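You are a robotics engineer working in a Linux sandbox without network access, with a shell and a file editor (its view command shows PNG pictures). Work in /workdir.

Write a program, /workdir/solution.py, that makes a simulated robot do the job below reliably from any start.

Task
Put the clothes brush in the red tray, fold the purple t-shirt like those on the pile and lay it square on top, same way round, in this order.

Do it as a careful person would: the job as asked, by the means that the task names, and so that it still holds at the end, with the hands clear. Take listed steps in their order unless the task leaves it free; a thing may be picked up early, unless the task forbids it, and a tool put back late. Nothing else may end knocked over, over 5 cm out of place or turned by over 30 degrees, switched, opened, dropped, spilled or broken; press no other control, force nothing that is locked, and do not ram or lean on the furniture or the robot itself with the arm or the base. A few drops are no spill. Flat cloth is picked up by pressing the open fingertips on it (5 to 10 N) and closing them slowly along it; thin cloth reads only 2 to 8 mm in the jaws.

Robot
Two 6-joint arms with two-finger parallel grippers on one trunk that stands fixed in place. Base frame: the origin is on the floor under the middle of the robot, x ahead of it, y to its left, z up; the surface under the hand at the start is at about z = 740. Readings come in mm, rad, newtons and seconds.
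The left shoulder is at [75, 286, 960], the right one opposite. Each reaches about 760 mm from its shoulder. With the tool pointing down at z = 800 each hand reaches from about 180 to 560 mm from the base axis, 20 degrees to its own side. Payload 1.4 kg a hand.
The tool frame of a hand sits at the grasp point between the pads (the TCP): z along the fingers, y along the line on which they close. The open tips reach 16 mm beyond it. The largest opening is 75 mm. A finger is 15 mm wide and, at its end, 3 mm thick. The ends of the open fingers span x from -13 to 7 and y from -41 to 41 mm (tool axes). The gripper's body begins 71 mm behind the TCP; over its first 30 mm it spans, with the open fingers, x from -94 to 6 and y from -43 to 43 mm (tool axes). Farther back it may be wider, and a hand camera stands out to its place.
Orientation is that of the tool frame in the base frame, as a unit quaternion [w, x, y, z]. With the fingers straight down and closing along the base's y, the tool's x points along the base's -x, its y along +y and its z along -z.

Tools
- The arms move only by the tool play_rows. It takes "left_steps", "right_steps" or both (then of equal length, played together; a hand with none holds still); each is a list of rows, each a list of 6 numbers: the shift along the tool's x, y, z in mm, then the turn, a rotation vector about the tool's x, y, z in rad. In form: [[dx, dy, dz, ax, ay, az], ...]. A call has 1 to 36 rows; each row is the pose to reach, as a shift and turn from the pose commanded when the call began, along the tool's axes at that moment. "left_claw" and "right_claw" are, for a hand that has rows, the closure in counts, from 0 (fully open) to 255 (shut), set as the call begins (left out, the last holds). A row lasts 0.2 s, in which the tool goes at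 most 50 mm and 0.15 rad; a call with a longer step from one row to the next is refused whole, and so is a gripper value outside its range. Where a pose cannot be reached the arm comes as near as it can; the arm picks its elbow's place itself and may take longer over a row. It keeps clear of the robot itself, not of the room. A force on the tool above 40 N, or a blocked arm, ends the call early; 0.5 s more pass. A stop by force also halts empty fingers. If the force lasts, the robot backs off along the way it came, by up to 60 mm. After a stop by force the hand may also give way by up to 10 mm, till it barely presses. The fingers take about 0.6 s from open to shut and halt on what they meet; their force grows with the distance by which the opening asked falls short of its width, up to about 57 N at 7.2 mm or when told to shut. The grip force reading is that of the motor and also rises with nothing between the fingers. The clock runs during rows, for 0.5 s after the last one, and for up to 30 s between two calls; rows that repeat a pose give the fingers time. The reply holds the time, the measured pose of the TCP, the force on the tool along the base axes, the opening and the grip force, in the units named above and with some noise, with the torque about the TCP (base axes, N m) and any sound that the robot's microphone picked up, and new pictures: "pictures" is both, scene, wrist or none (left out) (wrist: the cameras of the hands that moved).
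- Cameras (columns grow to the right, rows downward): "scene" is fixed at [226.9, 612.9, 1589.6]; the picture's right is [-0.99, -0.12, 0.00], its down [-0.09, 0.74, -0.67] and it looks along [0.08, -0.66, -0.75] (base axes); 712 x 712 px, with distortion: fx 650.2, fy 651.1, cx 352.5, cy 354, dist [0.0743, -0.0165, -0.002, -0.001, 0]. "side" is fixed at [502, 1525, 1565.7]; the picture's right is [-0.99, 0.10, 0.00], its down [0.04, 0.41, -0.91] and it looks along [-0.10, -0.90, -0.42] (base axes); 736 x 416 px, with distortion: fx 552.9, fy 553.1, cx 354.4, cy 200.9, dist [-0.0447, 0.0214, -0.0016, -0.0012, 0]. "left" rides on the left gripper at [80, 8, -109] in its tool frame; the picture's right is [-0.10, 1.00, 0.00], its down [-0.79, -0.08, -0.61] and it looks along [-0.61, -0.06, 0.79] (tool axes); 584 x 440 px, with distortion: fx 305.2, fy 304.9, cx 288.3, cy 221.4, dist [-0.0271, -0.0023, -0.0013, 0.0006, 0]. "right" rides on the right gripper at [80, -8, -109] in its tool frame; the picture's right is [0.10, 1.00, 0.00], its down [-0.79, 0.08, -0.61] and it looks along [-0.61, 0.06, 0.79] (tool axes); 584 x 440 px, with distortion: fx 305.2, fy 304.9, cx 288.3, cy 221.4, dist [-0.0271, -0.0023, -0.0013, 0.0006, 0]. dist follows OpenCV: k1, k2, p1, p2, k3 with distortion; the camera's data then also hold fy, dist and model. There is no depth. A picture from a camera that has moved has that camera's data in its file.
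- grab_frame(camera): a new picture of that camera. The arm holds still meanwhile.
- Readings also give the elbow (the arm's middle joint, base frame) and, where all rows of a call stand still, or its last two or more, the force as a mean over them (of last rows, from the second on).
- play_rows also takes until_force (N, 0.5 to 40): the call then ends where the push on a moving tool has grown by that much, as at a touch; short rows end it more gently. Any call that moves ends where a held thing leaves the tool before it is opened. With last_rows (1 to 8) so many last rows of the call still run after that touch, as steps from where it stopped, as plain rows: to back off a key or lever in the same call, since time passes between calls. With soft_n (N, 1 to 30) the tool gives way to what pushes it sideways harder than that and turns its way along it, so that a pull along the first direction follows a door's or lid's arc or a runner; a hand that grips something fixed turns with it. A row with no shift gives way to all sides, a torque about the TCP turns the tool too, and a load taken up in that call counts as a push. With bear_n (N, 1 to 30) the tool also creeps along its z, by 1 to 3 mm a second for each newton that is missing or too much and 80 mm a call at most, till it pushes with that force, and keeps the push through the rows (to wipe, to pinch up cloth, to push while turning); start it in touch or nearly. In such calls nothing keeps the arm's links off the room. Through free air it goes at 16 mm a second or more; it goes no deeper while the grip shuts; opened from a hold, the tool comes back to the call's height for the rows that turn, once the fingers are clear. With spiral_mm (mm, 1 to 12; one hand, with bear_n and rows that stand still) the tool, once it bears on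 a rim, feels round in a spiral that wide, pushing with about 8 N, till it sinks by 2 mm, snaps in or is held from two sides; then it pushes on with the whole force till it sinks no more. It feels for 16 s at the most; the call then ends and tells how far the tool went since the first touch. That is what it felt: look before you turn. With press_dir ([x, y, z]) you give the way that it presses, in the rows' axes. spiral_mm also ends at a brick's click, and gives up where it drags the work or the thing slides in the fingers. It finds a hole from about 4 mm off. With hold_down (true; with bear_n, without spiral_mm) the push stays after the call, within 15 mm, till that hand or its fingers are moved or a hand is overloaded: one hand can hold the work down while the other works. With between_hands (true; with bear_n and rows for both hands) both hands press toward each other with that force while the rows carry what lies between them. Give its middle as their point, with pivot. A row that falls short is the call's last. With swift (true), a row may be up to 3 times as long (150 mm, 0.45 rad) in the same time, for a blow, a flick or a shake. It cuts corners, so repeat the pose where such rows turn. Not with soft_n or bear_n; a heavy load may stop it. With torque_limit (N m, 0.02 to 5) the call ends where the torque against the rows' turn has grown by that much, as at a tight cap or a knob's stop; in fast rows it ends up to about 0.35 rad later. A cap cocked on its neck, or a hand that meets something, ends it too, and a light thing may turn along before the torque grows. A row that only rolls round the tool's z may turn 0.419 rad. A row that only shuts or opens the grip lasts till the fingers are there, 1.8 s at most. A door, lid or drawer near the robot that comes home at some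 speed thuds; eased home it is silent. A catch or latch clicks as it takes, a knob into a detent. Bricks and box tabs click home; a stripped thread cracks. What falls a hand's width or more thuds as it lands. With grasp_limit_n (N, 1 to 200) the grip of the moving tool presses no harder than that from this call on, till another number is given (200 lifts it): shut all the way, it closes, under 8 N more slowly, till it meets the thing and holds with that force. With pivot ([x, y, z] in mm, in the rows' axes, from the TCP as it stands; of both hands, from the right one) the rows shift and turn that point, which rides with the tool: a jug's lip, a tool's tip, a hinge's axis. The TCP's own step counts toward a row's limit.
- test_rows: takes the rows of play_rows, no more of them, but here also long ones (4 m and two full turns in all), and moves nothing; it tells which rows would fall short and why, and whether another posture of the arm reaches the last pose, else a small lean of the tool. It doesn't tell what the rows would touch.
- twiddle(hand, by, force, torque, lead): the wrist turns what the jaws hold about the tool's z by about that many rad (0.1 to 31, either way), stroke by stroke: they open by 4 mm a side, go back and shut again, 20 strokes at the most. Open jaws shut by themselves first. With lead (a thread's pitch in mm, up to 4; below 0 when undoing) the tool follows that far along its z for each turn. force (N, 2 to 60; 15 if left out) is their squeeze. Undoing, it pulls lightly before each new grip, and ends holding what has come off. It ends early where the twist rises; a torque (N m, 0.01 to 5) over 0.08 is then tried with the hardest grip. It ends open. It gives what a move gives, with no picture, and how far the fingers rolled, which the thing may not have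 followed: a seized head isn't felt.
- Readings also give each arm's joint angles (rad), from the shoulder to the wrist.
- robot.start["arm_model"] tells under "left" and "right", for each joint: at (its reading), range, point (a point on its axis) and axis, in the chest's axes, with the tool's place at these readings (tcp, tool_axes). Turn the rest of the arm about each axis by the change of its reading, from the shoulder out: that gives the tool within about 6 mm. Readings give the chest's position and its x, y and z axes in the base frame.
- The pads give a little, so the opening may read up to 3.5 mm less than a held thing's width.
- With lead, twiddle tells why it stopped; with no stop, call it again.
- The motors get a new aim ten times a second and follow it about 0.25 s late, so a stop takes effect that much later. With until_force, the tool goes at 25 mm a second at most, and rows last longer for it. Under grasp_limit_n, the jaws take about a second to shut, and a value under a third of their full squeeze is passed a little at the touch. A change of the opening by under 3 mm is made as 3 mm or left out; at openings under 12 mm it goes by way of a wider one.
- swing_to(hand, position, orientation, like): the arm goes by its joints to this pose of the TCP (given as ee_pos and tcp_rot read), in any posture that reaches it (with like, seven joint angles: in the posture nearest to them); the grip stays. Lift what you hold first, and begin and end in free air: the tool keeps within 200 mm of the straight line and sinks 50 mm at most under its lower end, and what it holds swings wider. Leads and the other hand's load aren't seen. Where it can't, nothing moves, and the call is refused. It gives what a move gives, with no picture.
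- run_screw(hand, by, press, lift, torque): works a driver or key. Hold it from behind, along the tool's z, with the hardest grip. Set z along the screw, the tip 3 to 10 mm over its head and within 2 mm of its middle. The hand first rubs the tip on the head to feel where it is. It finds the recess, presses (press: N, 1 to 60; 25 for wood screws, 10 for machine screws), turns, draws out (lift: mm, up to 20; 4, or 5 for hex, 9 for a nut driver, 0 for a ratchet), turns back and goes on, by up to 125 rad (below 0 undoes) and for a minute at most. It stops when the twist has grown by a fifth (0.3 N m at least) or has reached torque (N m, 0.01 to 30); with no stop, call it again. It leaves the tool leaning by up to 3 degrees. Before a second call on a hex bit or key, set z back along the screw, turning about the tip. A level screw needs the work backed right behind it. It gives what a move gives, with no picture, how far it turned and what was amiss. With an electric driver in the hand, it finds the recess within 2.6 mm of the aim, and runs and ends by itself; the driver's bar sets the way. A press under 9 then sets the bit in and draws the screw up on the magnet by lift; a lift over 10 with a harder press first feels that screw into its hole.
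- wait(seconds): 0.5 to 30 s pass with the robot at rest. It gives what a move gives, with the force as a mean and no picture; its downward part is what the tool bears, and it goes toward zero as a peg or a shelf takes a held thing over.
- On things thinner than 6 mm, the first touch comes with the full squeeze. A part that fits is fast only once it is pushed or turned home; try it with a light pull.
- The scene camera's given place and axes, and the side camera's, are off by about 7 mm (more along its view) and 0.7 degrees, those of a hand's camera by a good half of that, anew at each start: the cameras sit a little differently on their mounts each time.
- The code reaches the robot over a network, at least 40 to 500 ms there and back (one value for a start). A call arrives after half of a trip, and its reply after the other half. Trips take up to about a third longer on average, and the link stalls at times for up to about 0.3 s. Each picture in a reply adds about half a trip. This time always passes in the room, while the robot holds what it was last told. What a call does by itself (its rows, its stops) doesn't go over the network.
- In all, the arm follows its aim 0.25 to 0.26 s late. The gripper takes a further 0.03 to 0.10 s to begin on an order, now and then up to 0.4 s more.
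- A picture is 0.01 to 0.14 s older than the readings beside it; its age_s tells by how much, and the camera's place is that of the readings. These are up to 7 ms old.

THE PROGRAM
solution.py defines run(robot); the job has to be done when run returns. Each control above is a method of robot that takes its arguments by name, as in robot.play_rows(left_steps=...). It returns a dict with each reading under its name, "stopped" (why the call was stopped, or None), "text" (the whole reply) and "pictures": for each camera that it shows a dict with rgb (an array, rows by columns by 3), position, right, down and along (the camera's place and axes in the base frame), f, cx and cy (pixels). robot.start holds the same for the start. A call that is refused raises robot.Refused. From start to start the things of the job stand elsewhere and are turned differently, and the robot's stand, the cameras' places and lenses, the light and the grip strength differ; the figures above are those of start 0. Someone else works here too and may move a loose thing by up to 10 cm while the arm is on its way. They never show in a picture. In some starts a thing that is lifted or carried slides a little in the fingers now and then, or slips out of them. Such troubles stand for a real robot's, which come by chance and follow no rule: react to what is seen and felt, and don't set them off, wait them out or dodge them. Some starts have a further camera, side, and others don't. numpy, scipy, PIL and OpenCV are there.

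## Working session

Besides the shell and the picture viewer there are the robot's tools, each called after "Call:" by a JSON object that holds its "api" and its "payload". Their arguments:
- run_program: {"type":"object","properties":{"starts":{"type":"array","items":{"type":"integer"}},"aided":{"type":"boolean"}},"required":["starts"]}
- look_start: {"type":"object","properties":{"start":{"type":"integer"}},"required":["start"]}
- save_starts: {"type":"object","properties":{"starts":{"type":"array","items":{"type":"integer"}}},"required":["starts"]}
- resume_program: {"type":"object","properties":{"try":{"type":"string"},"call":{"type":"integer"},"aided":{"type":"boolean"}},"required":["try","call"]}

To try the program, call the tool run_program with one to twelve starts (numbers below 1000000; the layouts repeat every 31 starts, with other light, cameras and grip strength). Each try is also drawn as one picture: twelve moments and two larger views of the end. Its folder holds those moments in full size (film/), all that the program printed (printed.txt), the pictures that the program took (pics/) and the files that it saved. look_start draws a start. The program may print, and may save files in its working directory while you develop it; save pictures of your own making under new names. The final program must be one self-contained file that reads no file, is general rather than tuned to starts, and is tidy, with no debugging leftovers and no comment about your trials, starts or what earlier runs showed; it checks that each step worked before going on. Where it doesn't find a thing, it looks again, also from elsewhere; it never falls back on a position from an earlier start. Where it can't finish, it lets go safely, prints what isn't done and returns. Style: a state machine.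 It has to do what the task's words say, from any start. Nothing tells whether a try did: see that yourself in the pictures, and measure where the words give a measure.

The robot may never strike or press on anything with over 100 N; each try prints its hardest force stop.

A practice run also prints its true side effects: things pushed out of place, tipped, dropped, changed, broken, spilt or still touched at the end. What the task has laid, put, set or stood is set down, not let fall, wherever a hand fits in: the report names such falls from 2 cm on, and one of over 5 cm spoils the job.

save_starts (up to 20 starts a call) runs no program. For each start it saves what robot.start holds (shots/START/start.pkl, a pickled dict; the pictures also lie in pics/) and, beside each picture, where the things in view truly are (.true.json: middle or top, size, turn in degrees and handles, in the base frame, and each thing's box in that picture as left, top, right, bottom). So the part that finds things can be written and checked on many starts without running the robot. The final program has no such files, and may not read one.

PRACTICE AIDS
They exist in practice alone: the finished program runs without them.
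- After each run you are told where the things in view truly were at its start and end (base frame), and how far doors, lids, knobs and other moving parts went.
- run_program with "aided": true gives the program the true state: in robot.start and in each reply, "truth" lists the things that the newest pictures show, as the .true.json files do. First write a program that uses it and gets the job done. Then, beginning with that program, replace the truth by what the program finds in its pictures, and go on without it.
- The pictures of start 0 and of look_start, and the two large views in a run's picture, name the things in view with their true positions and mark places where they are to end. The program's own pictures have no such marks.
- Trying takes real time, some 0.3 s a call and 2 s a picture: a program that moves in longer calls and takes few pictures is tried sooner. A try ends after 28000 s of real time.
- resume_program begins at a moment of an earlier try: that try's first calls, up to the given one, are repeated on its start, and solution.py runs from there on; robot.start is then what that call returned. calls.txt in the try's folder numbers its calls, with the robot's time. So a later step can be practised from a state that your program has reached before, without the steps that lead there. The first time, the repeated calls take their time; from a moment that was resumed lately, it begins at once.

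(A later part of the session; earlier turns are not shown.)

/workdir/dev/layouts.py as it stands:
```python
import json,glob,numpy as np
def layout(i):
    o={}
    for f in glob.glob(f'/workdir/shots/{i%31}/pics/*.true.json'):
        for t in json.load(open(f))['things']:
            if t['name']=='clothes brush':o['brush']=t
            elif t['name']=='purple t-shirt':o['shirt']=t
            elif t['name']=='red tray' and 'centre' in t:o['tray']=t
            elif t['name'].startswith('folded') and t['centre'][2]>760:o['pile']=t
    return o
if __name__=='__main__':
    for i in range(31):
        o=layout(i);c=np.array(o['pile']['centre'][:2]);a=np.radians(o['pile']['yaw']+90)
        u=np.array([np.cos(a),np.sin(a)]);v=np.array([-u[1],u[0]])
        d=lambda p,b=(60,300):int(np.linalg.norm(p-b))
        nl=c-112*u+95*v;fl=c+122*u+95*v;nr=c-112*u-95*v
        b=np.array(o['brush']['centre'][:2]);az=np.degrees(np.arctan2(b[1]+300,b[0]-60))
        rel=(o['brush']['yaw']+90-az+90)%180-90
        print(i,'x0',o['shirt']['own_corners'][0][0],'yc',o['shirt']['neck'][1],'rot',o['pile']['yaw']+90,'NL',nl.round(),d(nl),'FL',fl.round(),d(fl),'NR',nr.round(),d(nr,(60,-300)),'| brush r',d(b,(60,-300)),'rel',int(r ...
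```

```bash
cd /workdir; cat src/3_motion.py src/4_brush.py
```

```text
# ---------------------------------------------------------------- motion

OPEN, SHUT = 0, 255
ROW_SHIFT, ROW_TURN, ROWS_PER_CALL = 49.0, 0.147, 36


def claw_for(opening):
    return int(np.clip(round((75 - opening) * 255 / 75), OPEN, SHUT))


def parking_pose(hand, eye):
    """A pose out to the hand's own side that hides the least of the table from the camera."""
    table = np.array([(x, y, TABLE) for x in range(190, 780, 50) for y in range(-600, 500, 50)])
    poses = [(np.r_[at(np.r_[ARM_BASE[hand], SIDE[hand] * heading], radius), 920], facing(SIDE[hand] * heading, 10))
             for heading, radius in ((85, 270), (100, 270), (115, 400), (130, 420))]
    return min(poses, key=lambda pose: np.sum(sight_clearance(eye, table, hand, pose) < 0))


def drawn_back(hand, pose):
    """A pose above the given one and nearer to the arm's base, to come in from."""
    return moved(pose, turn("z", azimuth(hand, pose[0])) @ (-35, 0, 105))


def pressed(hand, pose, depth):
    """The aim that presses the fingertips straight down at a pose, though the soft arm gives way outward."""
    give = 0.33 * turn("z", azimuth(hand, pose[0]))[:2, 0] + 0.38 * pose[1][:2, 2]
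    return moved(pose, -depth * np.r_[give, 1])


def between(start, end, share):
    rotation = Rotation.from_matrix(start[1].T @ end[1]).as_rotvec() * share
    return start[0] + (end[0] - start[0]) * share, start[1] @ Rotation.from_rotvec(rotation).as_matrix()


def around(hand, start, end, share):
    """Like between, but on an arc round the arm's base."""
    base = np.r_[ARM_BASE[hand], 0]
    angles = [azimuth(hand, pose[0]) for pose in (start, end)]
    ends = [(turn("z", -a) @ (p - base), turn("z", -a) @ r) for a, (p, r) in zip(angles, (start, end))]
    position, rotation = between(*ends, share)
    swing = turn("z", angles[0] + (angles[1] - angles[0]) * share)
    return base + swing @ position, swing @ rotation


def strides(start, end, step):
    angle = np.arccos(np.clip((np.trace(start[1].T @ end[1]) - 1) / 2, -1, 1))
    return max(np.linalg.norm(end[0] - start[0]) / step, angle / ROW_TURN)


class Arms:
    """Takes the hands through poses. A way maps each moving hand to a list of poses."""

    def __init__(self, robot):
        self.robot = robot
        self.reply = robot.start
        self.offset = {hand: np.zeros(3) for hand in HANDS}
        self.aim = {hand: self.pose(hand) for hand in HANDS}
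        self.goal = dict(self.aim)
        self.lag = {hand: np.zeros(3) for hand in HANDS}
        self.claw = {hand: OPEN for hand in HANDS}
        self.astray = set()
        eye = np.asarray(robot.start["pictures"]["scene"]["position"])
        self.parking = {hand: parking_pose(hand, eye) for hand in HANDS}

    def pose(self, hand):
        w, x, y, z = self.reply[hand + "_tcp_rot"]
        return self.reply[hand + "_ee_pos"] + self.offset[hand], Rotation.from_quat([x, y, z, w]).as_matrix()

    def correct(self, hand, shift):
        """The hand truly lies by this shift from where it was believed to be."""
        self.offset[hand] = self.offset[hand] + shift
        self.aim[hand], self.goal[hand] = moved(self.aim[hand], shift), moved(self.goal[hand], shift)

    def opening(self, hand):
        return self.reply[hand + "_gripper_width"]

    def miss(self, hand):
        return tip_of(self.goal[hand]) - tip_of(self.pose(hand))

    def steps(self, way):
        """Rows for play_rows: shifts and turns from the commanded pose, in its axes."""
        rows = {}
        for hand, poses in way.items():
            origin, axes = self.aim[hand]
            rows[hand + "_steps"] = [np.r_[axes.T @ (p - origin), Rotation.from_matrix(axes.T @ r).as_rotvec()]
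                                     .tolist() for p, r in poses]
        return rows

    def play(self, way, claw=None, **options):
        if claw is not None:
            options.update({hand + "_claw": claw for hand in way})
            self.claw.update({hand: claw for hand in way})
        self.reply = self.robot.play_rows(**self.steps(way), **options)
        short = re.search(r"out of reach[^(]*\(row (\d+):.*short by ([\d.]+) mm", self.reply["text"])
        for hand, poses in way.items():
            self.aim[hand] = poses[int(short[1]) - 1 if short else -1]
            if self.reply["stopped"] or short and float(short[2]) > 15:
                self.aim[hand] = self.pose(hand)
        if self.reply["stopped"] or short:
            self.astray.update(way)
        if self.reply["stopped"]:
            raise Trouble(f"the move was stopped: {self.reply['stopped']}")
        return not short

    def move(self, way, step=ROW_SHIFT, hold=0, claw=None, arc=False, **options):
        """Go through the way's poses, all hands in step; False if a pose was out of reach."""
        rows = {hand: [self.aim[hand]] for hand in way}
        for poses in zip(*way.values()):
            legs = {hand: (rows[hand][-1], moved(pose, self.lag[hand])) for hand, pose in zip(way, poses)}
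            count = max(1, int(np.ceil(max(strides(*leg, step) for leg in legs.values()))))
            while True:
                shares = np.arange(1, count + 1) / count
                new = {hand: [around(hand, *leg, s) if arc else between(*leg, s) for s in shares]
                       for hand, leg in legs.items()}
                excess = max(strides(a, b, step) for hand in way
                             for a, b in zip([rows[hand][-1]] + new[hand], new[hand]))
                if excess <= 1.001:
                    break
                count += 1
            for hand in way:
                rows[hand] += new[hand]
        rows = {hand: poses[1:] + poses[-1:] * hold for hand, poses in rows.items()}
        self.goal.update({hand: poses[-1] for hand, poses in way.items()})
        total = len(next(iter(rows.values())))
        return all(self.play({hand: poses[first:first + ROWS_PER_CALL] for hand, poses in rows.items()},
                             claw, **options) for first in range(0, total, ROWS_PER_CALL))

    def travel(self, way, **options):
        """A long move through free air."""
        for hand in way:
            self.lag[hand] = np.zeros(3)
        return self.move(way, arc=True, **options)

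    def shift(self, hands, shift, **options):
        return self.move({hand: [moved(self.goal[hand], shift)] for hand in hands}, **options)

    def allow_for_lag(self, hands, share=(1, 1, 1)):
        """The soft joints rest off their aim: from now on, aim beyond by as much."""
        for hand in hands:
            self.lag[hand] = np.clip(self.lag[hand] + self.miss(hand) * share, -25, 25)

    def settle(self, hand, direction, tolerance):
        """Make up what the hand lacks of its goal along a direction."""
        lack = self.miss(hand) @ direction
        if abs(lack) > tolerance:
            self.lag[hand] = self.lag[hand] + lack * direction
            self.shift([hand], 0)

    def grip(self, hands, claw, **options):
        self.play({hand: [self.aim[hand]] for hand in hands}, claw, **options)

    def park(self, hands=HANDS):
        """Take the hands out of the camera's way; there, a lost command is set anew."""
        way = {hand: [self.parking[hand]] for hand in hands if apart(self.aim[hand][0], self.parking[hand][0]) > 20}
        if way:
            self.travel(way)
        for hand in sorted(self.astray.intersection(hands)):
            position, rotation = self.parking[hand]
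            x, y, z, w = Rotation.from_matrix(rotation).as_quat()
            self.reply = self.robot.swing_to(hand=hand, position=(position - self.offset[hand]).tolist(),
                                             orientation=[w, x, y, z])
            self.aim[hand] = self.goal[hand] = self.parking[hand]
            self.astray.discard(hand)


# ---------------------------------------------------------------- plans for the brush

GRASP_HEIGHT = BRUSH_TOP - 7


def upright_grasp(brush):
    """The left hand's pose straight over the brush's middle, if it reaches there."""
    pose = np.r_[brush[:2], GRASP_HEIGHT + 2], facing(nearest_axis(brush[2], azimuth("left", brush)))
    return pose if leeway("left", pose, (0, 55)) > 3 else None


def leaning_grasp(brush, pile):
    """The right hand's plainest grasp as (pose, lean), or None.

    To reach farther it leans along the brush, takes it nearer to its end, comes a little
    askew so that the jaws turn it, and rolls.
    """
    outward = azimuth("right", brush)
    axis = np.r_[brush[:2], nearest_axis(brush[2], outward)]
    sense = np.sign(axis[2] - outward)
    options = itertools.product(range(0, 49, 4), (0, 15, 28, 36, 45), (0, 8, 16, 24), (0, 5, 10))
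    for lean, offset, skew, roll in sorted(options, key=lambda o: np.dot(o, (0.15, 0.2, 0.4, 1))):
        if offset + 0.42 * skew > 46:
            continue
        pose = (np.r_[at(axis, -offset), GRASP_HEIGHT + 0.4 * roll],
                facing(axis[2] - sense * skew, lean, -sense * roll))
        if leeway("right", pose, (0, 55)) > 3 and hand_clear(pose, pile):
            return pose, lean
    return None


def relay_pose(shirt, lean):
    """Where the right hand sets the brush on the flat shirt, in the left hand's reach."""
    poses = [(np.array([x, y, GRASP_HEIGHT + 2]), facing(heading, lean))
             for x in (360, 390) for y in (20, 50) for heading in (10, 25)
             if abs(local(shirt, (x, y))[1]) < 150]
    if not poses:
        raise Trouble("there is no place to pass the brush on")
    return max(poses, key=lambda pose: leeway("right", pose, (0, 60)))


def hook_stroke(brush, pile):
    """The right hand's two poses that pull the brush's nearer end round from behind, or None."""
    outward = azimuth("right", brush)
    axis = np.r_[brush[:2], nearest_axis(brush[2], outward + 15)]
    sense = np.sign(axis[2] - outward)
    behind = at(axis, -32, -sense * 36)
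    pull = turn("z", outward + 0.5 * nearest_axis(axis[2] + 90 - outward, 0)) @ (-66, 0, 0)
    for lean, twist in itertools.product(range(30, 75, 3), (60, -60, 80, -80, 100, -100)):
        start = tips_at(behind, TABLE + 14, facing(outward, lean) @ turn("z", twist))
        if leeway("right", start, (0, 45)) > 3 and all(hand_clear(moved(start, k * pull), pile) for k in (0, 0.5, 1)):
            return start, moved(start, pull)
    return None
```

```bash
cd /workdir; cat src/5_cloth.py src/6_job.py
```

```text
# ---------------------------------------------------------------- plans for the shirt and the pile

HEM_PINCH, SHOULDER_PINCH = (26.0, 90.0), (442.0, 108.0)
NEAREST_HEM = 184.0
STRIP_MIDDLE = 20.0
FLAP, FLAP_DRAG = 180.0, 20.0
MIDDLE_FOLD, MIDDLE_INSET, MIDDLE_DEPTH, MIDDLE_SPREAD = 246.0, 30.0, 28.0, 2.0
GATHERED = 37.0
LAY_DRAG, LAY_PITCH, LAY_RISE = 20.0, 20.0, 15.0
LAY_LEAN = {"left": 36.0, "right": 20.0}


def far_pose(hand, point, height, least_lean=0):
    """The hand at the shirt's shoulder, leaning outward no more than its reach needs."""
    for lean in range(least_lean, 80, 2):
        pose = tips_at(point, height, facing(azimuth(hand, point), lean))
        if leeway(hand, pose) > 5:
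            return pose
    raise Trouble("the shirt's shoulder is out of reach")


def near_pose(hand, point, height):
    """The hand at the hem, leaning away from the robot and, when high, from the other arm."""
    roll = -SIDE[hand] * np.clip(0.3 * (height - CLOTH), 0, 20)
    return tips_at(point, height, turn("x", roll) @ facing(SIDE[hand] * 17, -14))


def side_fold(shirt, side, middle):
    """The poses to pinch one side's crease, and the ways to lift it and to lay it down.

    Lifted by its crease, the side hangs down; moving outward again lays it under the body.
    The shirt ends with its middle line at y = middle.
    """
    far, near = HANDS[::side]
    pinch, lift, lay = {}, {}, {}
    for hand, (u, v) in ((far, SHOULDER_PINCH), (near, HEM_PINCH)):
        start = at(shirt, u, side * v)
        start[0] = max(start[0], NEAREST_HEM + 24)
        end = np.array([start[0], middle + side * (v - 8)])
        top = end - (0, side * (FLAP + FLAP_DRAG))
        marks = [(start - (0, side * 5), 25), (0.55 * start + 0.45 * top, 95), (top, 188),
                 (end - (0, side * (80 + FLAP_DRAG)), 72), (end - (0, side * (10 + FLAP_DRAG)), 11), (end, 2)]
        if hand == far:
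            pinch[hand] = far_pose(hand, start, CLOTH)
            poses = [far_pose(hand, point, CLOTH + height, 36) for point, height in marks]
        else:
            pinch[hand] = near_pose(hand, start, CLOTH)
            poses = [near_pose(hand, point, CLOTH + height) for point, height in marks]
        lift[hand], lay[hand] = [pinch[hand]] + poses[:3], poses[3:]
    return pinch, lift, lay


def across(spot, u, half_span, height, pitch=0.0):
    """Both hands side by side on a line across a spot, closing along it."""
    return {hand: tips_at(at(spot, u, SIDE[hand] * half_span), height,
                          turn("z", spot[2]) @ turn("y", -pitch) @ facing(-SIDE[hand] * 90, LAY_LEAN[hand]))
            for hand in HANDS}


def through(*stations):
    """A way through stations that each give a pose for every hand."""
    return {hand: [station[hand] for station in stations] for hand in stations[0]}


def lay_stations(pile, half_span):
    """From hanging over the pile's far edge to lying with the fold on its near edge."""
    hanging = MIDDLE_FOLD - GATHERED
    end = -PILE_LENGTH / 2 + 0.8 * GATHERED
    top = end + hanging + LAY_DRAG
    return [across(pile, u, half_span, PILE_TOP + height, pitch) for u, height, pitch in (
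        (top, hanging + LAY_RISE, 45), (top - 35, hanging - 10, 42), (end + 50, 65, 25), (end, 20, LAY_PITCH))]


def course(start, end):
    """Spots on the arc along which the pile slides sideways from start to end."""
    swing = end[2] - start[2]
    steps = [turn("z", swing * share) @ np.r_[end[:2] - start[:2], swing] / 8
             for share in (np.arange(8) + 0.5) / 8 - 0.5]
    return start + np.cumsum([np.zeros(3)] + steps, axis=0)


def slip_of(start, end):
    """The angle between the pile's sideways direction and the way that it has to go."""
    return nearest_axis(bearing(end - start) - (start[2] + end[2]) / 2 - 90, 0)


def steerable(start, end):
    return abs(slip_of(start, end)) < 22 and abs(end[2] - start[2]) < np.degrees(apart(start, end) / 300)


def laying_leeway(pile):
    stations = lay_stations(pile, 100 - MIDDLE_INSET)
    return min(leeway(hand, pose) for station in (stations[0], stations[-1]) for hand, pose in station.items())


def laying_spot(pile, edge):
    """The spot right of the strip's edge, of those the pile can be slid to, that both hands reach best."""
    def merit(spot):
        return (min(laying_leeway(spot), 14) - 0.12 * abs(spot[2] - pile[2]) - 0.01 * slip_of(pile, spot) ** 2
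                - 0.5 * max(0, 358 - spot[0]))

    spots = [np.array([x, edge - 130 - 2 * abs(heading), heading])
             for x in range(330, 450, 8) for heading in range(-18, 25, 3)]
    return max([pile] + [spot for spot in spots if steerable(pile, spot)], key=merit)


def push_stroke(start, end, leans):
    """The right hand's poses that slide the pile with the flat of its open fingers, lean by lean."""
    side = -np.sign(local(start, end)[1])
    ahead = -side * PILE_WIDTH / 2 * np.tan(np.radians(np.clip(slip_of(start, end), -20, 20)))
    for lean in leans:
        def pose(spot, gap):
            point = at(spot, ahead, side * (PILE_WIDTH / 2 + 7 + gap + 31 * np.tan(np.radians(max(lean, 0)))))
            return tips_at(point, TABLE + 3, facing(spot[2] + side * 90, lean))

        stroke = [pose(start, 30)] + [pose(spot, 0) for spot in course(start, end)] + [pose(end, 30)]
        if min(leeway("right", stroke[k], (0, 65)) for k in (0, -1)) > 3:
            return stroke
    raise Trouble("the pile's flank is out of reach")


# ---------------------------------------------------------------- the job

HUES = {"brush": WOOD, "tray": RED, "shirt": PURPLE, "pile": PURPLE}
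BRUSH_IN_TRAY, SHIRT_ON_PILE = "brush in the tray", "shirt folded and laid square on the pile"
PILE_IN_PLACE = "pile back in its place"
MOST_TROUBLES, MOST_VISITS = 4, 12


class Job:
    """Each state is a method that returns the next state.

    After a trouble the hands let go and the job goes on from the state in self.resume.
    """

    def __init__(self, robot):
        self.robot = robot
        self.arms = Arms(robot)
        self.correction = np.zeros(6)
        self.view = None
        self.shape = {"brush": BRUSH, "tray": TRAY, "shirt": SHIRT, "pile": PILE}
        self.spot = {}
        self.home = self.destination = None
        self.folded_side = 0
        self.resume = self.calibrate
        self.done = {BRUSH_IN_TRAY: False, SHIRT_ON_PILE: False, PILE_IN_PLACE: True}

    # ------------------------------------------------------------ looking

    def glance(self):
        return View(self.robot.grab_frame(camera="scene")["pictures"]["scene"], self.correction)

    def hand_view(self, hand):
        picture = self.robot.grab_frame(camera=hand)["pictures"][hand]
        return View(picture, np.r_[self.arms.offset[hand], 0, 0, 0])

    def other_views(self):
        """Views from each hand's camera held over its half of the table, then from the side camera."""
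        for hand in HANDS[::-1]:
            for heading in (-15, 15):
                base = np.r_[ARM_BASE[hand], heading]
                self.arms.travel({hand: [(np.r_[at(base, 300), 1040], facing(heading, 15))]}, hold=2)
                yield self.hand_view(hand)
            self.arms.park()
        if "side" in self.robot.start["pictures"]:
            yield View(self.robot.grab_frame(camera="side")["pictures"]["side"], np.zeros(6))

    def locate(self, view, name, need):
        spot = view.find(self.shape[name], HUES[name], need, self.spot.get(name))
        if spot is not None:
            self.spot[name] = spot
        return spot is not None

    def look(self, *names):
        self.arms.park()
        self.view = self.glance()
        for name in names:
            if not self.locate(self.view, name, 0.5):
                if not any(self.locate(view, name, 0.6) for view in self.other_views()):
                    raise Trouble(f"the {name} is not to be seen")
                self.arms.park()

    def has_moved(self, name):
        return self.glance().shows_shift(self.view, self.shape[name], HUES[name], self.spot[name])

    def check_unmoved(self, *names):
        for name in names:
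            if self.has_moved(name):
                raise Trouble(f"the {name} has been moved")

    def touch(self, hand, point):
        """Rest the shut fingertips on the shirt; gives what the camera and the arm make of their place."""
        arms = self.arms
        pose = showing_pose(hand, point, self.view.eye)
        way = {other: [arms.parking[other]] * 2 for other in HANDS}
        way[hand] = [moved(pose, 70 * UP), moved(pose, 20 * UP)]
        arms.travel(way, claw=SHUT)
        arms.move({hand: [pose, pressed(hand, pose, 14)]}, step=12)
        view, reached = self.glance(), arms.pose(hand)
        arms.move({hand: [pose, moved(pose, 75 * UP)]}, step=30)
        height = pose[0][2] - reached[0][2]
        pixel = view.find_fingertips(moved(reached, height * UP))
        return height, (hand, view.picture, pixel, tip_of(reached))

    def calibrate(self):
        """Bring the scene camera and the arms' readings into agreement."""
        self.look("shirt")
        touches, heights = [], {hand: [] for hand in HANDS}
        for hand in HANDS:
            for u, v in ((140, 90), (340, 110), (240, 20), (150, -30)):
                height, touch = self.touch(hand, at(self.spot["shirt"], u, SIDE[hand] * v))
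                heights[hand].append(height)
                touches += [touch] if touch[2] is not None else []
                if sum(touch[0] == hand for touch in touches) == 2:
                    break
        if len(touches) < 2:
            raise Trouble("the camera does not show the fingertips")
        self.correction, offsets = reconcile(touches)
        for hand in HANDS:
            self.arms.correct(hand, np.r_[offsets[hand], np.clip(np.mean(heights[hand]), -10, 10)])
        return self.find_brush

    # ------------------------------------------------------------ the brush

    def centred_on_brush(self, hand, pose):
        """The grasp, moved across the brush to where the hand's own camera sees it."""
        brush = self.spot["brush"]
        seen = self.hand_view(hand).find(BRUSH, WOOD, 0.5, brush)
        if seen is None:
            return pose
        if apart(seen, brush) > 45:
            raise Trouble("the brush has been moved")
        seen[2] = nearest_axis(seen[2], brush[2])
        aside = local(brush, pose[0])[1] - local(seen, pose[0])[1]
        return moved(pose, turn("z", seen[2]) @ (0, aside, 0))

    def take_brush(self, hand, pose):
        """Grasp the brush; gives the height of the grasp."""
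        arms = self.arms
        arms.travel({hand: [drawn_back(hand, pose), moved(pose, 50 * UP)]}, claw=OPEN)
        arms.allow_for_lag([hand], (1, 1, 0.5))
        self.check_unmoved("brush")
        pose = self.centred_on_brush(hand, pose)
        arms.move({hand: [moved(pose, 40 * UP), pose]}, step=14)
        if arms.miss(hand)[2] < -11:
            raise Trouble("a finger came down on the brush")
        arms.settle(hand, pose[1][:, 1], 4)
        arms.grip([hand], SHUT, grasp_limit_n=200)
        self.check_brush_held(hand)
        return arms.pose(hand)[0][2]

    def check_brush_held(self, hand):
        if not 30 < self.arms.opening(hand) < 52:
            raise Trouble("the brush is not in the hand")

    def set_brush_down(self, hand, pose):
        arms = self.arms
        self.check_brush_held(hand)
        arms.allow_for_lag([hand], (1, 1, 0))
        arms.lag[hand][2] = 0
        arms.move({hand: [moved(pose, -4 * UP)]}, step=12)
        arms.grip([hand], claw_for(62))
        arms.shift([hand], 130 * UP, step=30)

    def find_brush(self):
        self.resume = self.find_brush
        self.look("brush", "tray", "pile", "shirt")
        brush, tray = self.spot["brush"], self.spot["tray"]
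        self.done[BRUSH_IN_TRAY] = np.all(abs(local(tray, [at(brush, -45), at(brush, 45)])) < (82, 38))
        if self.done[BRUSH_IN_TRAY]:
            return self.find_flat_shirt
        if upright_grasp(brush):
            return self.brush_to_tray
        return self.pass_brush if leaning_grasp(brush, self.spot["pile"]) else self.turn_brush

    def turn_brush(self):
        """Pull a brush that lies crosswise and too far out round toward the robot."""
        arms = self.arms
        stroke = hook_stroke(self.spot["brush"], self.spot["pile"])
        if stroke is None:
            raise Trouble("the brush is out of reach")
        start, end = stroke
        arms.travel({"right": [drawn_back("right", start), moved(start, 45 * UP)]}, claw=SHUT)
        arms.allow_for_lag(["right"], (1, 1, 0.5))
        self.check_unmoved("brush")
        arms.move({"right": [start]}, step=15)
        arms.move({"right": [end]}, step=10)
        arms.move({"right": [moved(between(end, start, 0.15), 40 * UP), drawn_back("right", end)]}, step=25)
        return self.find_brush

    def pass_brush(self):
        """The right hand brings the brush to where the left one reaches it."""
        arms, pile = self.arms, self.spot["pile"]
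        pose, lean = leaning_grasp(self.spot["brush"], pile)
        end = relay_pose(self.spot["shirt"], lean)
        height = self.take_brush("right", pose)
        path = [around("right", pose, end, share) for share in np.linspace(0, 1, 12)]
        low = all(hand_clear(moved(p, 35 * UP), pile) and not over_pile(pile, p[0], 75) for p in path)
        lift = (35 if low else 62) * UP
        arms.shift(["right"], lift, step=15)
        arms.allow_for_lag(["right"], (0, 0, 1))
        arms.move({"right": [moved(end, lift)]}, step=30, arc=True)
        self.set_brush_down("right", (np.r_[end[0][:2], height + CLOTH - TABLE], end[1]))
        return self.find_brush

    def brush_to_tray(self):
        arms = self.arms
        height = self.take_brush("left", upright_grasp(self.spot["brush"]))
        arms.shift(["left"], 42 * UP, step=15)
        for _ in range(3):
            tray = self.spot["tray"]
            end = np.r_[tray[:2], height + TRAY_FLOOR - CLOTH], facing(nearest_axis(tray[2], azimuth("left", tray)))
            arms.allow_for_lag(["left"], (0, 0, 1))
            arms.move({"left": [moved(end, 40 * UP)]}, step=30, arc=True)
            if not self.has_moved("tray"):
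                self.set_brush_down("left", end)
                return self.find_brush
            arms.shift(["left"], 90 * UP)
            self.look("tray")
            arms.travel({"left": [moved(end, 130 * UP)]})
        raise Trouble("the tray does not stay in one place")

    # ------------------------------------------------------------ the shirt

    def pinch(self, poses, approach, opening, depth, thickness):
        """Press the open fingertips on the cloth and close them along it, harder if it is missed."""
        arms, hands = self.arms, list(poses)
        arms.travel({hand: [approach[hand], moved(pose, 55 * UP), moved(pose, 14 * UP)]
                     for hand, pose in poses.items()}, claw=claw_for(opening))
        self.check_unmoved("shirt")
        for extra in (0, 7, 14):
            arms.move({hand: [poses[hand], pressed(hand, poses[hand], depth + extra)] for hand in hands}, step=12)
            arms.grip(hands, SHUT, grasp_limit_n=40)
            hands = [hand for hand in hands if arms.opening(hand) < thickness]
            if not hands:
                return
            arms.grip(hands, claw_for(20))
            arms.move({hand: [poses[hand], moved(poses[hand], 22 * UP)] for hand in hands}, step=12)
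            arms.grip(hands, claw_for(opening))
        raise Trouble("the cloth was not pinched up")

    def check_cloth_held(self):
        if min(self.arms.opening(hand) for hand in HANDS) < 1.5:
            raise Trouble("the shirt has slipped from a hand")

    def find_flat_shirt(self):
        self.resume = self.find_flat_shirt
        self.look("shirt")
        return self.draw_shirt if self.spot["shirt"][0] > NEAREST_HEM + 22 else self.fold_side

    def draw_shirt(self):
        """Pull a shirt whose shoulders lie too far out toward the robot by its hem."""
        arms, shirt = self.arms, self.spot["shirt"]
        points = {hand: at(shirt, HEM_PINCH[0], SIDE[hand] * 130) for hand in HANDS}
        poses = {hand: near_pose(hand, points[hand], CLOTH) for hand in HANDS}
        self.pinch(poses, {hand: moved(poses[hand], (40, 0, 130)) for hand in HANDS}, 46, 18, 1.5)
        pull = np.array([NEAREST_HEM + 4 - shirt[0], 0, 0])
        arms.move({hand: [moved(poses[hand], 10 * UP), moved(poses[hand], pull + 5 * UP)] for hand in HANDS}, step=15)
        self.check_cloth_held()
        arms.grip(HANDS, claw_for(46))
        arms.shift(HANDS, (30, 0, 130), step=30)
        return self.find_flat_shirt

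    def fold_side(self):
        """Fold one side under, shifting the shirt so that the strip ends between the arms."""
        arms, shirt = self.arms, self.spot["shirt"]
        lies = at(shirt, NECK / 2)[1]
        side = -self.folded_side or (1 if lies < STRIP_MIDDLE + 15 else -1)
        wanted = STRIP_MIDDLE + (0 if self.folded_side else side * (FLAP_DRAG + 8))
        pinch, lift, lay = side_fold(shirt, side, side * max(side * wanted, side * lies + FLAP_DRAG + 8))
        far, near = HANDS[::side]
        aside = {far: (np.array([480.0, side * 320, 900]), facing(0, 25)),
                 near: (np.array([290.0, -side * 120, 890]), facing(0))}
        self.pinch(pinch, aside, 46, 18, 1.5)
        arms.move(lift, step=35, hold=1)
        self.check_cloth_held()
        arms.move(lay, step=25)
        self.check_cloth_held()
        arms.grip(HANDS, claw_for(46))
        arms.travel({hand: [moved(arms.goal[hand], (10, -side * 20, 60) if hand == near else 65 * UP), aside[hand]]
                     for hand in HANDS})
        self.spot["shirt"] = np.array([shirt[0], wanted, 0])
        self.shape["shirt"] = STRIP if self.folded_side else ONE_SIDE_FOLDED[side]
        self.folded_side = side
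        return self.find_strip if self.shape["shirt"] is STRIP else self.find_flat_shirt

    def find_strip(self):
        self.resume = self.find_strip
        self.look("shirt", "pile")
        pile = self.spot["pile"]
        if laying_leeway(pile) > (8 if self.home is None else 2):
            return self.fold_onto_pile
        self.destination = laying_spot(pile, min(at(self.spot["shirt"], u, -v)[1] for u, v in HALF_STRIP))
        if apart(pile, self.destination) > 20:
            return self.fetch_pile
        if laying_leeway(pile) < -4:
            raise Trouble("the pile cannot be brought in reach of both hands")
        return self.fold_onto_pile

    def push_pile(self, end, leans):
        arms = self.arms
        behind, *stroke, clear = push_stroke(self.spot["pile"], end, leans)
        arms.travel({"right": [drawn_back("right", moved(behind, 30 * UP)), moved(behind, 65 * UP)]}, claw=OPEN)
        arms.allow_for_lag(["right"], (1, 1, 0))
        self.check_unmoved("pile")
        arms.move({"right": [behind]}, step=20)
        if arms.miss("right")[2] < -18:
            raise Trouble("the fingers came down on the pile")
        if self.home is None:
            self.home = self.spot["pile"]
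        self.done[PILE_IN_PLACE] = False
        arms.move({"right": stroke}, step=18)
        arms.settle("right", turn("z", end[2])[:, 1], 5)
        arms.move({"right": [clear, moved(clear, 65 * UP), drawn_back("right", moved(clear, 45 * UP))]}, step=40)
        self.spot["pile"] = end

    def fetch_pile(self):
        """Only the right hand reaches the pile's place: slide the pile to where both do."""
        self.push_pile(self.destination, (0, 8, 16, 22))
        return self.find_strip

    def fold_onto_pile(self):
        """Lift the strip by its middle, so that it hangs double, and lay it on the pile collar up."""
        arms, pile = self.arms, self.spot["pile"]
        middle, width = self.view.section(self.spot["shirt"], MIDDLE_FOLD)
        poses = across(middle, 0, width / 2 - MIDDLE_INSET, CLOTH + 4)
        self.pinch(poses, across(middle, 10, 150, CLOTH + 140), 75, MIDDLE_DEPTH, 5.2)
        half_span = width / 2 - MIDDLE_INSET + MIDDLE_SPREAD
        over, touching, low, laid = lay_stations(pile, half_span)
        hanging = MIDDLE_FOLD - GATHERED + LAY_RISE
        arms.move(through(poses, across(middle, 0, half_span, CLOTH + 30),
                          across(middle, 10, half_span, CLOTH + 0.6 * hanging, 22),
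                          across(middle, 25, half_span, PILE_TOP + hanging + 10, 42)), step=35)
        self.check_cloth_held()
        arms.allow_for_lag(HANDS, (0, 0, 1))
        arms.move(through(over), step=30, hold=1)
        arms.allow_for_lag(HANDS, (0.7, 0.7, 0.8))
        arms.shift(HANDS, 0, hold=2)
        self.check_cloth_held()
        for hand in HANDS:
            arms.lag[hand] *= 0.3
        arms.move(through(touching, low), step=22)
        arms.allow_for_lag(HANDS)
        arms.move(through(laid), step=20)
        self.check_cloth_held()
        self.shape["pile"], self.resume = STACK, self.check_stack
        arms.grip(HANDS, claw_for(31))
        axes = turn("z", pile[2])
        arms.move({hand: [moved(laid[hand], axes @ (-8, 0, 32)), moved(laid[hand], axes @ (15, SIDE[hand] * 10, 95))]
                   for hand in HANDS}, step=25)
        arms.travel({"left": [(np.array([300.0, 100, 930]), facing(-50, 15))],
                     "right": [(np.array([320.0, -380, 930]), facing(20, 10))]})
        return self.check_stack

    def check_stack(self):
        """See that no cloth sticks out from the pile, and that the pile stands where it stood."""
        self.resume = self.check_stack
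        self.look("pile")
        pile = self.spot["pile"]
        self.done[SHIRT_ON_PILE] = self.shape["pile"] is STACK and self.view.overhang(STACK, pile) < 25
        if self.home is None:
            return None
        self.done[PILE_IN_PLACE] = apart(pile, self.home) < 40 and abs(pile[2] - self.home[2]) < 20
        return self.return_pile if abs(local(pile, self.home)[1]) > 25 else None

    def return_pile(self):
        pile = self.spot["pile"]
        ahead, aside = local(pile, self.home)
        straight = np.r_[at(pile, np.clip(ahead, -0.3 * abs(aside), 0.3 * abs(aside)), aside), pile[2]]
        self.push_pile(self.home if abs(slip_of(pile, self.home)) < 35 else straight, (-15, -8, 0, 8, 16))
        return self.check_stack

    # ------------------------------------------------------------ running

    def set_down(self):
        """Lower whatever the hands hold until it rests."""
        arms, way = self.arms, {}
        for hand in HANDS:
            if arms.claw[hand] == SHUT and arms.opening(hand) > 1.5:
                pose = arms.pose(hand)
                on_pile = "pile" in self.spot and over_pile(self.spot["pile"], pose[0], 10)
                way[hand] = [moved(pose, min(0, (PILE_TOP if on_pile else TABLE) + 14 - tip_of(pose)[2]) * UP)]
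        if way:
            arms.move(way, step=20)

    def open_hands(self):
        for hand in HANDS:
            if self.arms.claw[hand] == SHUT:
                self.arms.grip([hand], claw_for(self.arms.opening(hand) + 22))

    def rise(self):
        low = {hand: self.arms.pose(hand) for hand in HANDS if self.arms.pose(hand)[0][2] < 880}
        if low:
            self.arms.move({hand: [moved(pose, 35 * UP), drawn_back(hand, moved(pose, 25 * UP))]
                            for hand, pose in low.items()}, step=30)

    def let_go(self):
        """Set down what is held, open the hands and take them clear."""
        for step in (self.set_down, self.open_hands, self.rise, self.arms.park):
            try:
                step()
            except (Trouble, self.robot.Refused) as trouble:
                print(f"while letting go: {trouble}")

    def run(self):
        state, visits, troubles = self.calibrate, Counter(), Counter()
        while state is not None:
            try:
                visits[state] += 1
                if visits[state] > MOST_VISITS:
                    raise Trouble("this step has been tried too often")
                state = state()
            except (Trouble, self.robot.Refused) as trouble:
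                print(f"{state.__name__}: {trouble}")
                self.let_go()
                troubles[self.resume] += 1
                if troubles[self.resume] <= MOST_TROUBLES:
                    state = self.resume
                elif self.home is not None and self.resume != self.check_stack:
                    state = self.check_stack
                else:
                    state = None
        undone = [step for step, done in self.done.items() if not done]
        print("Not done: " + "; ".join(undone) if undone else "Done.")


def run(robot):
    Job(robot).run()
```

```bash
cd /workdir; python3 dev/score.py 021; for s in runs/021_*; do echo == $s; cat $s/printed.txt | cut -c1-200; done; cat dev/score.py dev/at.py dev/om.py dev/zoom.py dev/pk.sh dev/mont.py
```

```text
start   NL           NR           FL           FR          | hemL         hemR        | neck        top | pile off, bottom off | variant
 2015 -304, 589,-39 -268, 227,-39   66, 721,-39  125, 176,-39 | -304, 589,-39 -268, 227,-39 |  193, 459,-39 -35 |  0  0°  0 | {} TROUBLES 5
 2016 -246, 344,-29 -126, 136,-37  124, 439,-40  174, 270,-39 | -237, 299,-39 -151, 186,-39 |  156, 329,-39  9 |  9  0°  6 | {MIDDLE_INSET:20} TROUBLES 5
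 2017  -99, 110,19 -113,-103,18  106, 106,15  103,-120,-15 |  109,  72, 9  116, -84, 6 |  118, -21, 1 40 | 14 -2°  9 | {MIDDLE_INSET:42} 
 2018 -113, 103,22 -118,-106,17  103, 118,-7  108,-120,-8 |  111,  79, 6  114,-102, 4 |  117,  -9, 1 34 |  5 -4°  1 | {MIDDLE_SPREAD:8} 
 2019 -114, 101,21 -115,-106,24  118, 108, 1  107,-119,-8 |  121,  77,11  120, -94,10 |  106, -11, 8 35 |  7 -7°  3 | {} 
 2020 -107, 112,14 -118, -98, 9  101, 137, 0   87,-124, 6 |  114,  70, 7   92, -71,13 |  121,   7, 0 31 | 12 -6°  5 | {MIDDLE_INSET:20} 
 2021 -264, 488,-33 -224, 292,-39  167, 597,-35  223, 378,-30 | -247, 427,-39 -239, 343,-39 |  223, 479,-39 -17 | 14 -3°  9 | {MIDDLE_INSET:42} TROUBLES 5
== runs/021_start2015
turn_brush: the brush is out of reach
turn_brush: the brush is out of reach
turn_brush: the brush is out of reach
turn_brush: the brush is out of reach
turn_brush: the brush is out of reach
Not done: brush in the tray; shirt folded and laid square on the pile
t 37.9
== runs/021_start2016
fold_onto_pile: the cloth was not pinched up
find_strip: the shirt is not to be seen
find_strip: the shirt is not to be seen
find_strip: the shirt is not to be seen
find_strip: the shirt is not to be seen
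Not done: shirt folded and laid square on the pile
t 251.0
== runs/021_start2017
Done.
t 223.8
== runs/021_start2018
Done.
t 193.1
== runs/021_start2019
Not done: shirt folded and laid square on the pile
t 218.4
== runs/021_start2020
Done.
t 227.7
== runs/021_start2021
fold_onto_pile: the edges of the folded shirt are not to be seen
fold_onto_pile: the edges of the folded shirt are not to be seen
fold_onto_pile: the edges of the folded shirt are not to be seen
fold_onto_pile: the edges of the folded shirt are not to be seen
fold_onto_pile: the edges of the folded shirt are not to be seen
Not done: shirt folded and laid square on the pile
t 177.2
== runs/021_start2022
pass_brush: the move was stopped: stopped in row 1 (right hand): the held thing left the tool; the commanded pose is now the measured one
fold_onto_pile: the edges of the folded shirt are not to be seen
fold_onto_pile: the edges of the folded shirt are not to be seen
fold_onto_pile: the edges of the folded shirt are not to be seen
fold_onto_pile: the edges of the folded shirt are not to be seen
fold_onto_pile: the edges of the folded shirt are not to be seen
Not done: shirt folded and laid square on the pile
t 198.4
== runs/021_start2023
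Done.
t 239.8
== runs/021_start2024
Done.
t 208.2
== runs/021_start2025
Done.
t 221.1
== runs/021_start2026
Done.
t 210.6
"""score.py run [starts]: the last true state in the top slab's frame"""
import sys,re,glob,ast,os,numpy as np
sys.path.insert(0,'/workdir/dev')
from layouts import layout
def loc(s,p):
    a=np.radians(s[2]);R=np.array([[np.cos(a),-np.sin(a)],[np.sin(a),np.cos(a)]]);p=np.array(p,float);return np.c_[(p[:,:2]-s[:2])@R,p[:,2]]
def f(p):return '%4d,%4d,%2d'%(p[0],p[1],p[2]-781)
ds=[f'/workdir/runs/{sys.argv[1]}_start{s}' for s in sys.argv[2:]] or sorted(glob.glob(f'/workdir/runs/{sys.argv[1]}_start*'),key=lambda d:int(d.split('start')[1]))
print('start   NL           NR           FL           FR          | hemL         hemR        | neck        top | pile off, bottom off | variant')
for d in ds:
    n=int(d.split('start')[1]);L=open(d+'/log.txt').read()
    sh=re.findall(r'truth shirt (\{.*\})',L);sl=re.findall(r'truth folded purple t-shirt (\[.*\]) ([-\d.]+) (\d+)',L)
    S=ast.literal_eval(sh[-1]);slabs=[(ast.literal_eval(a),float(b)) for a,b,c in sl]
    top=[s for s in slabs if s[0][2]>760][-1];bots=[s for s in slabs if s[0][2]<=760] or [top];bot=bots[-1]
    t0=[s for s in slabs if s[0][2]>760][0];b0=bots[0]
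    s=np.array([*top[0][:2],top[1]]);C=loc(s,S['corners']);O=loc(s,S['own_corners']);N=loc(s,[S['neck']])[0]
    pick=lambda a,b:C[np.argmax(a*C[:,0]+b*C[:,1])]
    v=re.search(r'variant (\{.*?\})',L)
    print('%5d'%n,*[f(pick(*k)) for k in((-1,1),(-1,-1),(1,1),(1,-1))],'|',f(O[0]),f(O[1]),'|',f(N),'%2d'%(S['top_z']-781),'| %2d %2d° %2d'%(np.hypot(*(np.array(top[0])-t0[0])[:2]),top[1]-t0[1],np.hypot(*(np.array(bot[0])-b0[0])[:2])),'|',(v[1] if v else '').replace("'",'').replace(' ',''),'TROUBLES %d'%L.count('TROUBLE') if 'TROUBLE' in L else '')
"""at.py run state k cam starts...: the first picture of that camera in the k-th (from 0) visit of a state; cam+n skips n"""
import sys,re,glob,json
r,state,k,cam=sys.argv[1:5];skip=int(cam.split('+')[1]) if '+' in cam else 0;cam=cam.split('+')[0]
for s in sys.argv[5:]:
    d=f'/workdir/runs/{r}_start{s}';ts=[float(t) for t in re.findall(r'STATE %s ([\d.]+)'%state,open(d+'/log.txt').read())]
    if len(ts)<=max(int(k),-int(k)-1):continue
    T=[float(l.split()[1]) for l in open(d+'/calls.txt') if 'grab_frame' in l];P=[f for f in sorted(glob.glob(d+'/pics/*.png')) if '/000_' not in f]
    F=[f for t,f in zip(T,P) if t>=ts[int(k)] and f.endswith(cam+'.png')]
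    if len(F)>skip:print(F[skip])
import sys;sys.path.insert(0,'/workdir/dev')
from ortho import *
import os
# om.py out cols scale x0,x1,y0,y1,z files
out,cols,s=sys.argv[1],int(sys.argv[2]),float(sys.argv[3]);x0,x1,y0,y1,z=map(float,sys.argv[4].split(','))
ims=[]
for f in sys.argv[5:]:
    im=ortho(loadpic(f),z,x0,x1,y0,y1,s)[...,::-1].astype(np.float32)
    im=np.clip(im*200/np.percentile(im,90),0,255).astype(np.uint8).copy()
    for x in range(0,1000,100):
        for y in range(-800,700,100): cv2.drawMarker(im,(int((y1-y)*s),int((x1-x)*s)),(0,200,0),0,5)
    cv2.putText(im,f.split('/')[-3]+' '+os.path.basename(f)[:-4],(3,14),0,.45,(0,0,255),1);ims.append(im)
while len(ims)%cols:ims.append(ims[0]*0)
cv2.imwrite(out,np.vstack([np.hstack(ims[i:i+cols]) for i in range(0,len(ims),cols)]))
"""zoom.py out cols size radius x,y,z|pile files: crops round a world point, enlarged"""
import sys,os,re,ast;sys.path.insert(0,'/workdir/dev')
from ortho import *
out,cols,S,R=sys.argv[1],int(sys.argv[2]),int(sys.argv[3]),float(sys.argv[4]);ims=[]
for f in sys.argv[6:]:
    p=loadpic(f);w=sys.argv[5]
    if w=='home':
        from layouts import layout
        P=np.r_[layout(int(f.split('start')[1].split('/')[0]))['pile']['centre'][:2],785.]
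    else:P=np.array(w.split(','),float)
    c=project(p,P);r=R*p['f']/((P-p['position'])@p['along']);k=S/(2*r)
    im=cv2.warpAffine(p['rgb'],np.array([[k,0,S/2-k*c[0]],[0,k,S*.4-k*c[1]]]),(S,int(S*.8)),flags=cv2.INTER_CUBIC)[...,::-1].astype(np.float32)
    im=(np.clip(im/max(np.percentile(im,90),1)*.85,0,1)**.75*255).astype(np.uint8).copy()
    cv2.putText(im,f.split('/')[-3]+' '+os.path.basename(f)[:-4],(3,14),0,.45,(0,0,255),1);ims.append(im)
while len(ims)%cols:ims.append(ims[0]*0)
cv2.imwrite(out,np.vstack([np.hstack(ims[i:i+cols]) for i in range(0,len(ims),cols)]))
#!/bin/bash
# pk.sh run cam k starts...: k-th last picture of that camera, for the starts in the given order
r=$1;c=$2;k=$3;shift 3
for s in "$@"; do ls /workdir/runs/${r}_start$s/pics/*_$c.png | tail -n $k | head -1; done
import sys,cv2,numpy as np,os
# usage: mont.py out cols height gain files...
out,cols,H,gain=sys.argv[1],int(sys.argv[2]),int(sys.argv[3]),float(sys.argv[4])
ims=[]
for f in sys.argv[5:]:
    crop=None
    if '@' in f: f,c=f.split('@');crop=list(map(int,c.split(',')))
    im=cv2.imread(f)
    if crop: im=im[crop[1]:crop[3],crop[0]:crop[2]]
    im=cv2.resize(im,(int(im.shape[1]*H/im.shape[0]),H),interpolation=cv2.INTER_AREA if im.shape[0]>H else cv2.INTER_CUBIC)
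    im=np.clip(im*gain,0,255).astype(np.uint8)
    cv2.putText(im,os.path.basename(f)[:-4],(3,14),0,.5,(0,255,255),1)
    ims.append(im)
rows=[np.hstack(ims[i:i+cols]) for i in range(0,len(ims),cols)]
W=max(r.shape[1] for r in rows)
cv2.imwrite(out,np.vstack([np.pad(r,((0,0),(0,W-r.shape[1]),(0,0))) for r in rows]))Traceback (most recent call last):
  File "/workdir/dev/score.py", line 14, in <module>
    top=[s for s in slabs if s[0][2]>760][-1];bots=[s for s in slabs if s[0][2]<=760] or [top];bot=bots[-1]
        ~~~~~~~~~~~~~~~~~~~~~~~~~~~~~~~~~^^^^
IndexError: list index out of range
```

```bash
cd /workdir; python3 dev/score.py 021 2023 2024 2025 2026; python3 dev/om.py view/a.png 4 0.55 100,800,-650,400,745 $(python3 dev/at.py 021 find_strip -1 scene 2015 2016 2017 2018 2019 2020 2021 2022 2023 2024 2025 2026); grep -v '^\s\(   \)*\(left\|right\) tip' runs/021_start2022/log.txt | cut -c1-260 | tail -70
```

```text
start   NL           NR           FL           FR          | hemL         hemR        | neck        top | pile off, bottom off | variant
 2023 -104, 110,23 -116,-106,20  114, 130,-6  102,-127, 9 |  114, 130,-6  103, -55, 8 |  123,  -8,-4 33 | 16 -4° 124 | {} 
 2024 -101, 111,21 -121,-107,24  129,  99,-1   85,-132, 8 |  135,  79, 4   54,-104,-24 |  112, -12, 7 35 |  4 -2°  4 | {MIDDLE_INSET:20} 
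 2025 -112, 104,34 -121, -93, 6  102, 115,14  100,-112, 2 |   96,  60, 4   75, -55, 7 |  124,  -2, 1 38 | 24 -2° 21 | {MIDDLE_INSET:42} 
 2026 -108, 104,16 -122,-107,28   82, 118,-2   90,-132,13 |  109,  52, 9   75, -73,16 |  112,  -4, 2 37 |  3 -5°  7 | {MIDDLE_SPREAD:8} 
[61] move<travel<push_pile<fetch_pile rows=14 t=167.0 real=5 stop=None
has_moved ('pile',) False
[62] move<push_pile<fetch_pile<g rows=4 t=168.7 real=2 stop=None
[63] move<push_pile<fetch_pile<g rows=10 t=171.3 real=6 stop=None
[64] move<shift<settle<push_pile rows=1 t=172.2 real=4 stop=None
[65] move<push_pile<fetch_pile<g rows=6 t=174.0 real=5 stop=None
STATE find_strip 174.0 cpu 4.1
[66] move<travel<park<look rows=16 t=177.8 real=5 stop=None
find ['strip'] [180.2  19.3   2.1] 0.59
find ['pile'] [ 367.8 -208.9   -1.8] 0.84
   truth clothes brush [314.0, 407.0, 761.0] 177.0 0
   truth shirt {'own_corners': [[181.0, 43.0, 745.0], [210.0, -56.0, 742.0], [584.0, 21.0, 746.0], [561.0, 3.0, 755.0]], 'corners': [[208.0, -85.0, 748.0], [635.0, -105.0, 749.0], [637.0, 122.0, 756.0], [185.0, 110.0, 745.0]], 'neck': [662.0, 25.0, 742.0], 'to
   truth red tray [315.0, 395.0, 754.0] 0.0 0
STATE fold_onto_pile 177.8 cpu 4.2
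TROUBLE fold_onto_pile the edges of the folded shirt are not to be seen
STATE let_go 177.8 cpu 4.2
STATE find_strip 177.8 cpu 4.2
find ['strip'] [180.4  19.2   2.1] 0.59
find ['pile'] [ 367.8 -208.8   -1.8] 0.84
   truth clothes brush [314.0, 407.0, 761.0] 177.0 0
   truth shirt {'own_corners': [[181.0, 43.0, 745.0], [210.0, -56.0, 742.0], [584.0, 21.0, 746.0], [561.0, 3.0, 755.0]], 'corners': [[208.0, -85.0, 748.0], [635.0, -105.0, 749.0], [637.0, 122.0, 756.0], [185.0, 110.0, 745.0]], 'neck': [662.0, 25.0, 742.0], 'to
   truth red tray [315.0, 395.0, 754.0] 0.0 0
STATE fold_onto_pile 177.8 cpu 4.3
TROUBLE fold_onto_pile the edges of the folded shirt are not to be seen
STATE let_go 177.8 cpu 4.3
STATE find_strip 177.8 cpu 4.3
find ['strip'] [180.4  19.3   2.1] 0.59
find ['pile'] [ 367.9 -208.8   -1.8] 0.84
   truth clothes brush [314.0, 407.0, 761.0] 177.0 0
   truth shirt {'own_corners': [[181.0, 43.0, 745.0], [210.0, -56.0, 742.0], [584.0, 21.0, 746.0], [561.0, 3.0, 755.0]], 'corners': [[208.0, -85.0, 748.0], [635.0, -105.0, 749.0], [637.0, 122.0, 756.0], [185.0, 110.0, 745.0]], 'neck': [662.0, 25.0, 742.0], 'to
   truth red tray [315.0, 395.0, 754.0] 0.0 0
STATE fold_onto_pile 177.8 cpu 4.4
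TROUBLE fold_onto_pile the edges of the folded shirt are not to be seen
STATE let_go 177.8 cpu 4.4
STATE find_strip 177.8 cpu 4.4
find ['strip'] [180.4  19.3   2.1] 0.59
find ['pile'] [ 367.9 -208.9   -1.7] 0.84
   truth clothes brush [314.0, 407.0, 761.0] 177.0 0
   truth shirt {'own_corners': [[181.0, 43.0, 745.0], [210.0, -56.0, 742.0], [584.0, 21.0, 746.0], [561.0, 3.0, 755.0]], 'corners': [[208.0, -85.0, 748.0], [635.0, -105.0, 749.0], [637.0, 122.0, 756.0], [185.0, 110.0, 745.0]], 'neck': [662.0, 25.0, 742.0], 'to
   truth red tray [315.0, 395.0, 754.0] 0.0 0
STATE fold_onto_pile 177.8 cpu 4.5
TROUBLE fold_onto_pile the edges of the folded shirt are not to be seen
STATE let_go 177.8 cpu 4.5
STATE find_strip 177.8 cpu 4.5
find ['strip'] [180.5  19.3   2.1] 0.59
find ['pile'] [ 367.8 -208.9   -1.7] 0.84
   truth clothes brush [314.0, 407.0, 761.0] 177.0 0
   truth shirt {'own_corners': [[181.0, 43.0, 745.0], [210.0, -56.0, 742.0], [584.0, 21.0, 746.0], [561.0, 3.0, 755.0]], 'corners': [[208.0, -85.0, 748.0], [635.0, -105.0, 749.0], [637.0, 122.0, 756.0], [185.0, 110.0, 745.0]], 'neck': [662.0, 25.0, 742.0], 'to
   truth red tray [315.0, 395.0, 754.0] 0.0 0
STATE fold_onto_pile 177.8 cpu 4.7
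TROUBLE fold_onto_pile the edges of the folded shirt are not to be seen
STATE let_go 177.8 cpu 4.7
STATE check_stack 177.8 cpu 4.7
find ['pile'] [ 367.9 -208.9   -1.8] 0.84
   truth clothes brush [314.0, 407.0, 761.0] 177.0 0
   truth shirt {'own_corners': [[181.0, 43.0, 745.0], [210.0, -56.0, 742.0], [584.0, 21.0, 746.0], [561.0, 3.0, 755.0]], 'corners': [[208.0, -85.0, 748.0], [635.0, -105.0, 749.0], [637.0, 122.0, 756.0], [185.0, 110.0, 745.0]], 'neck': [662.0, 25.0, 742.0], 'to
   truth red tray [315.0, 395.0, 754.0] 0.0 0
STATE return_pile 177.8 cpu 4.7
[67] move<travel<push_pile<return_pile rows=27 t=185.6 real=8 stop=None
has_moved ('pile',) False
[68] move<push_pile<return_pile<g rows=4 t=187.4 real=6 stop=None
[69] move<push_pile<return_pile<g rows=10 t=190.0 real=41 stop=None
[70] move<shift<settle<push_pile rows=1 t=190.9 real=13 stop=None
[71] move<push_pile<return_pile<g rows=6 t=192.8 real=17 stop=None
STATE check_stack 192.8 cpu 4.8
[72] move<travel<park<look rows=25 t=198.4 real=7 stop=None
find ['pile'] [ 345.8 -344.8   -6.3] 0.74
   truth clothes brush [314.0, 407.0, 761.0] 177.0 0
   truth shirt {'own_corners': [[166.0, -79.0, 742.0], [198.0, -213.0, 742.0], [547.0, -95.0, 746.0], [529.0, -121.0, 752.0]], 'corners': [[199.0, -248.0, 753.0], [620.0, -213.0, 742.0], [589.0, 1.0, 762.0], [160.0, -34.0, 744.0]], 'neck': [629.0, -87.0, 742.0
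   truth red tray [315.0, 395.0, 754.0] 0.0 0
```

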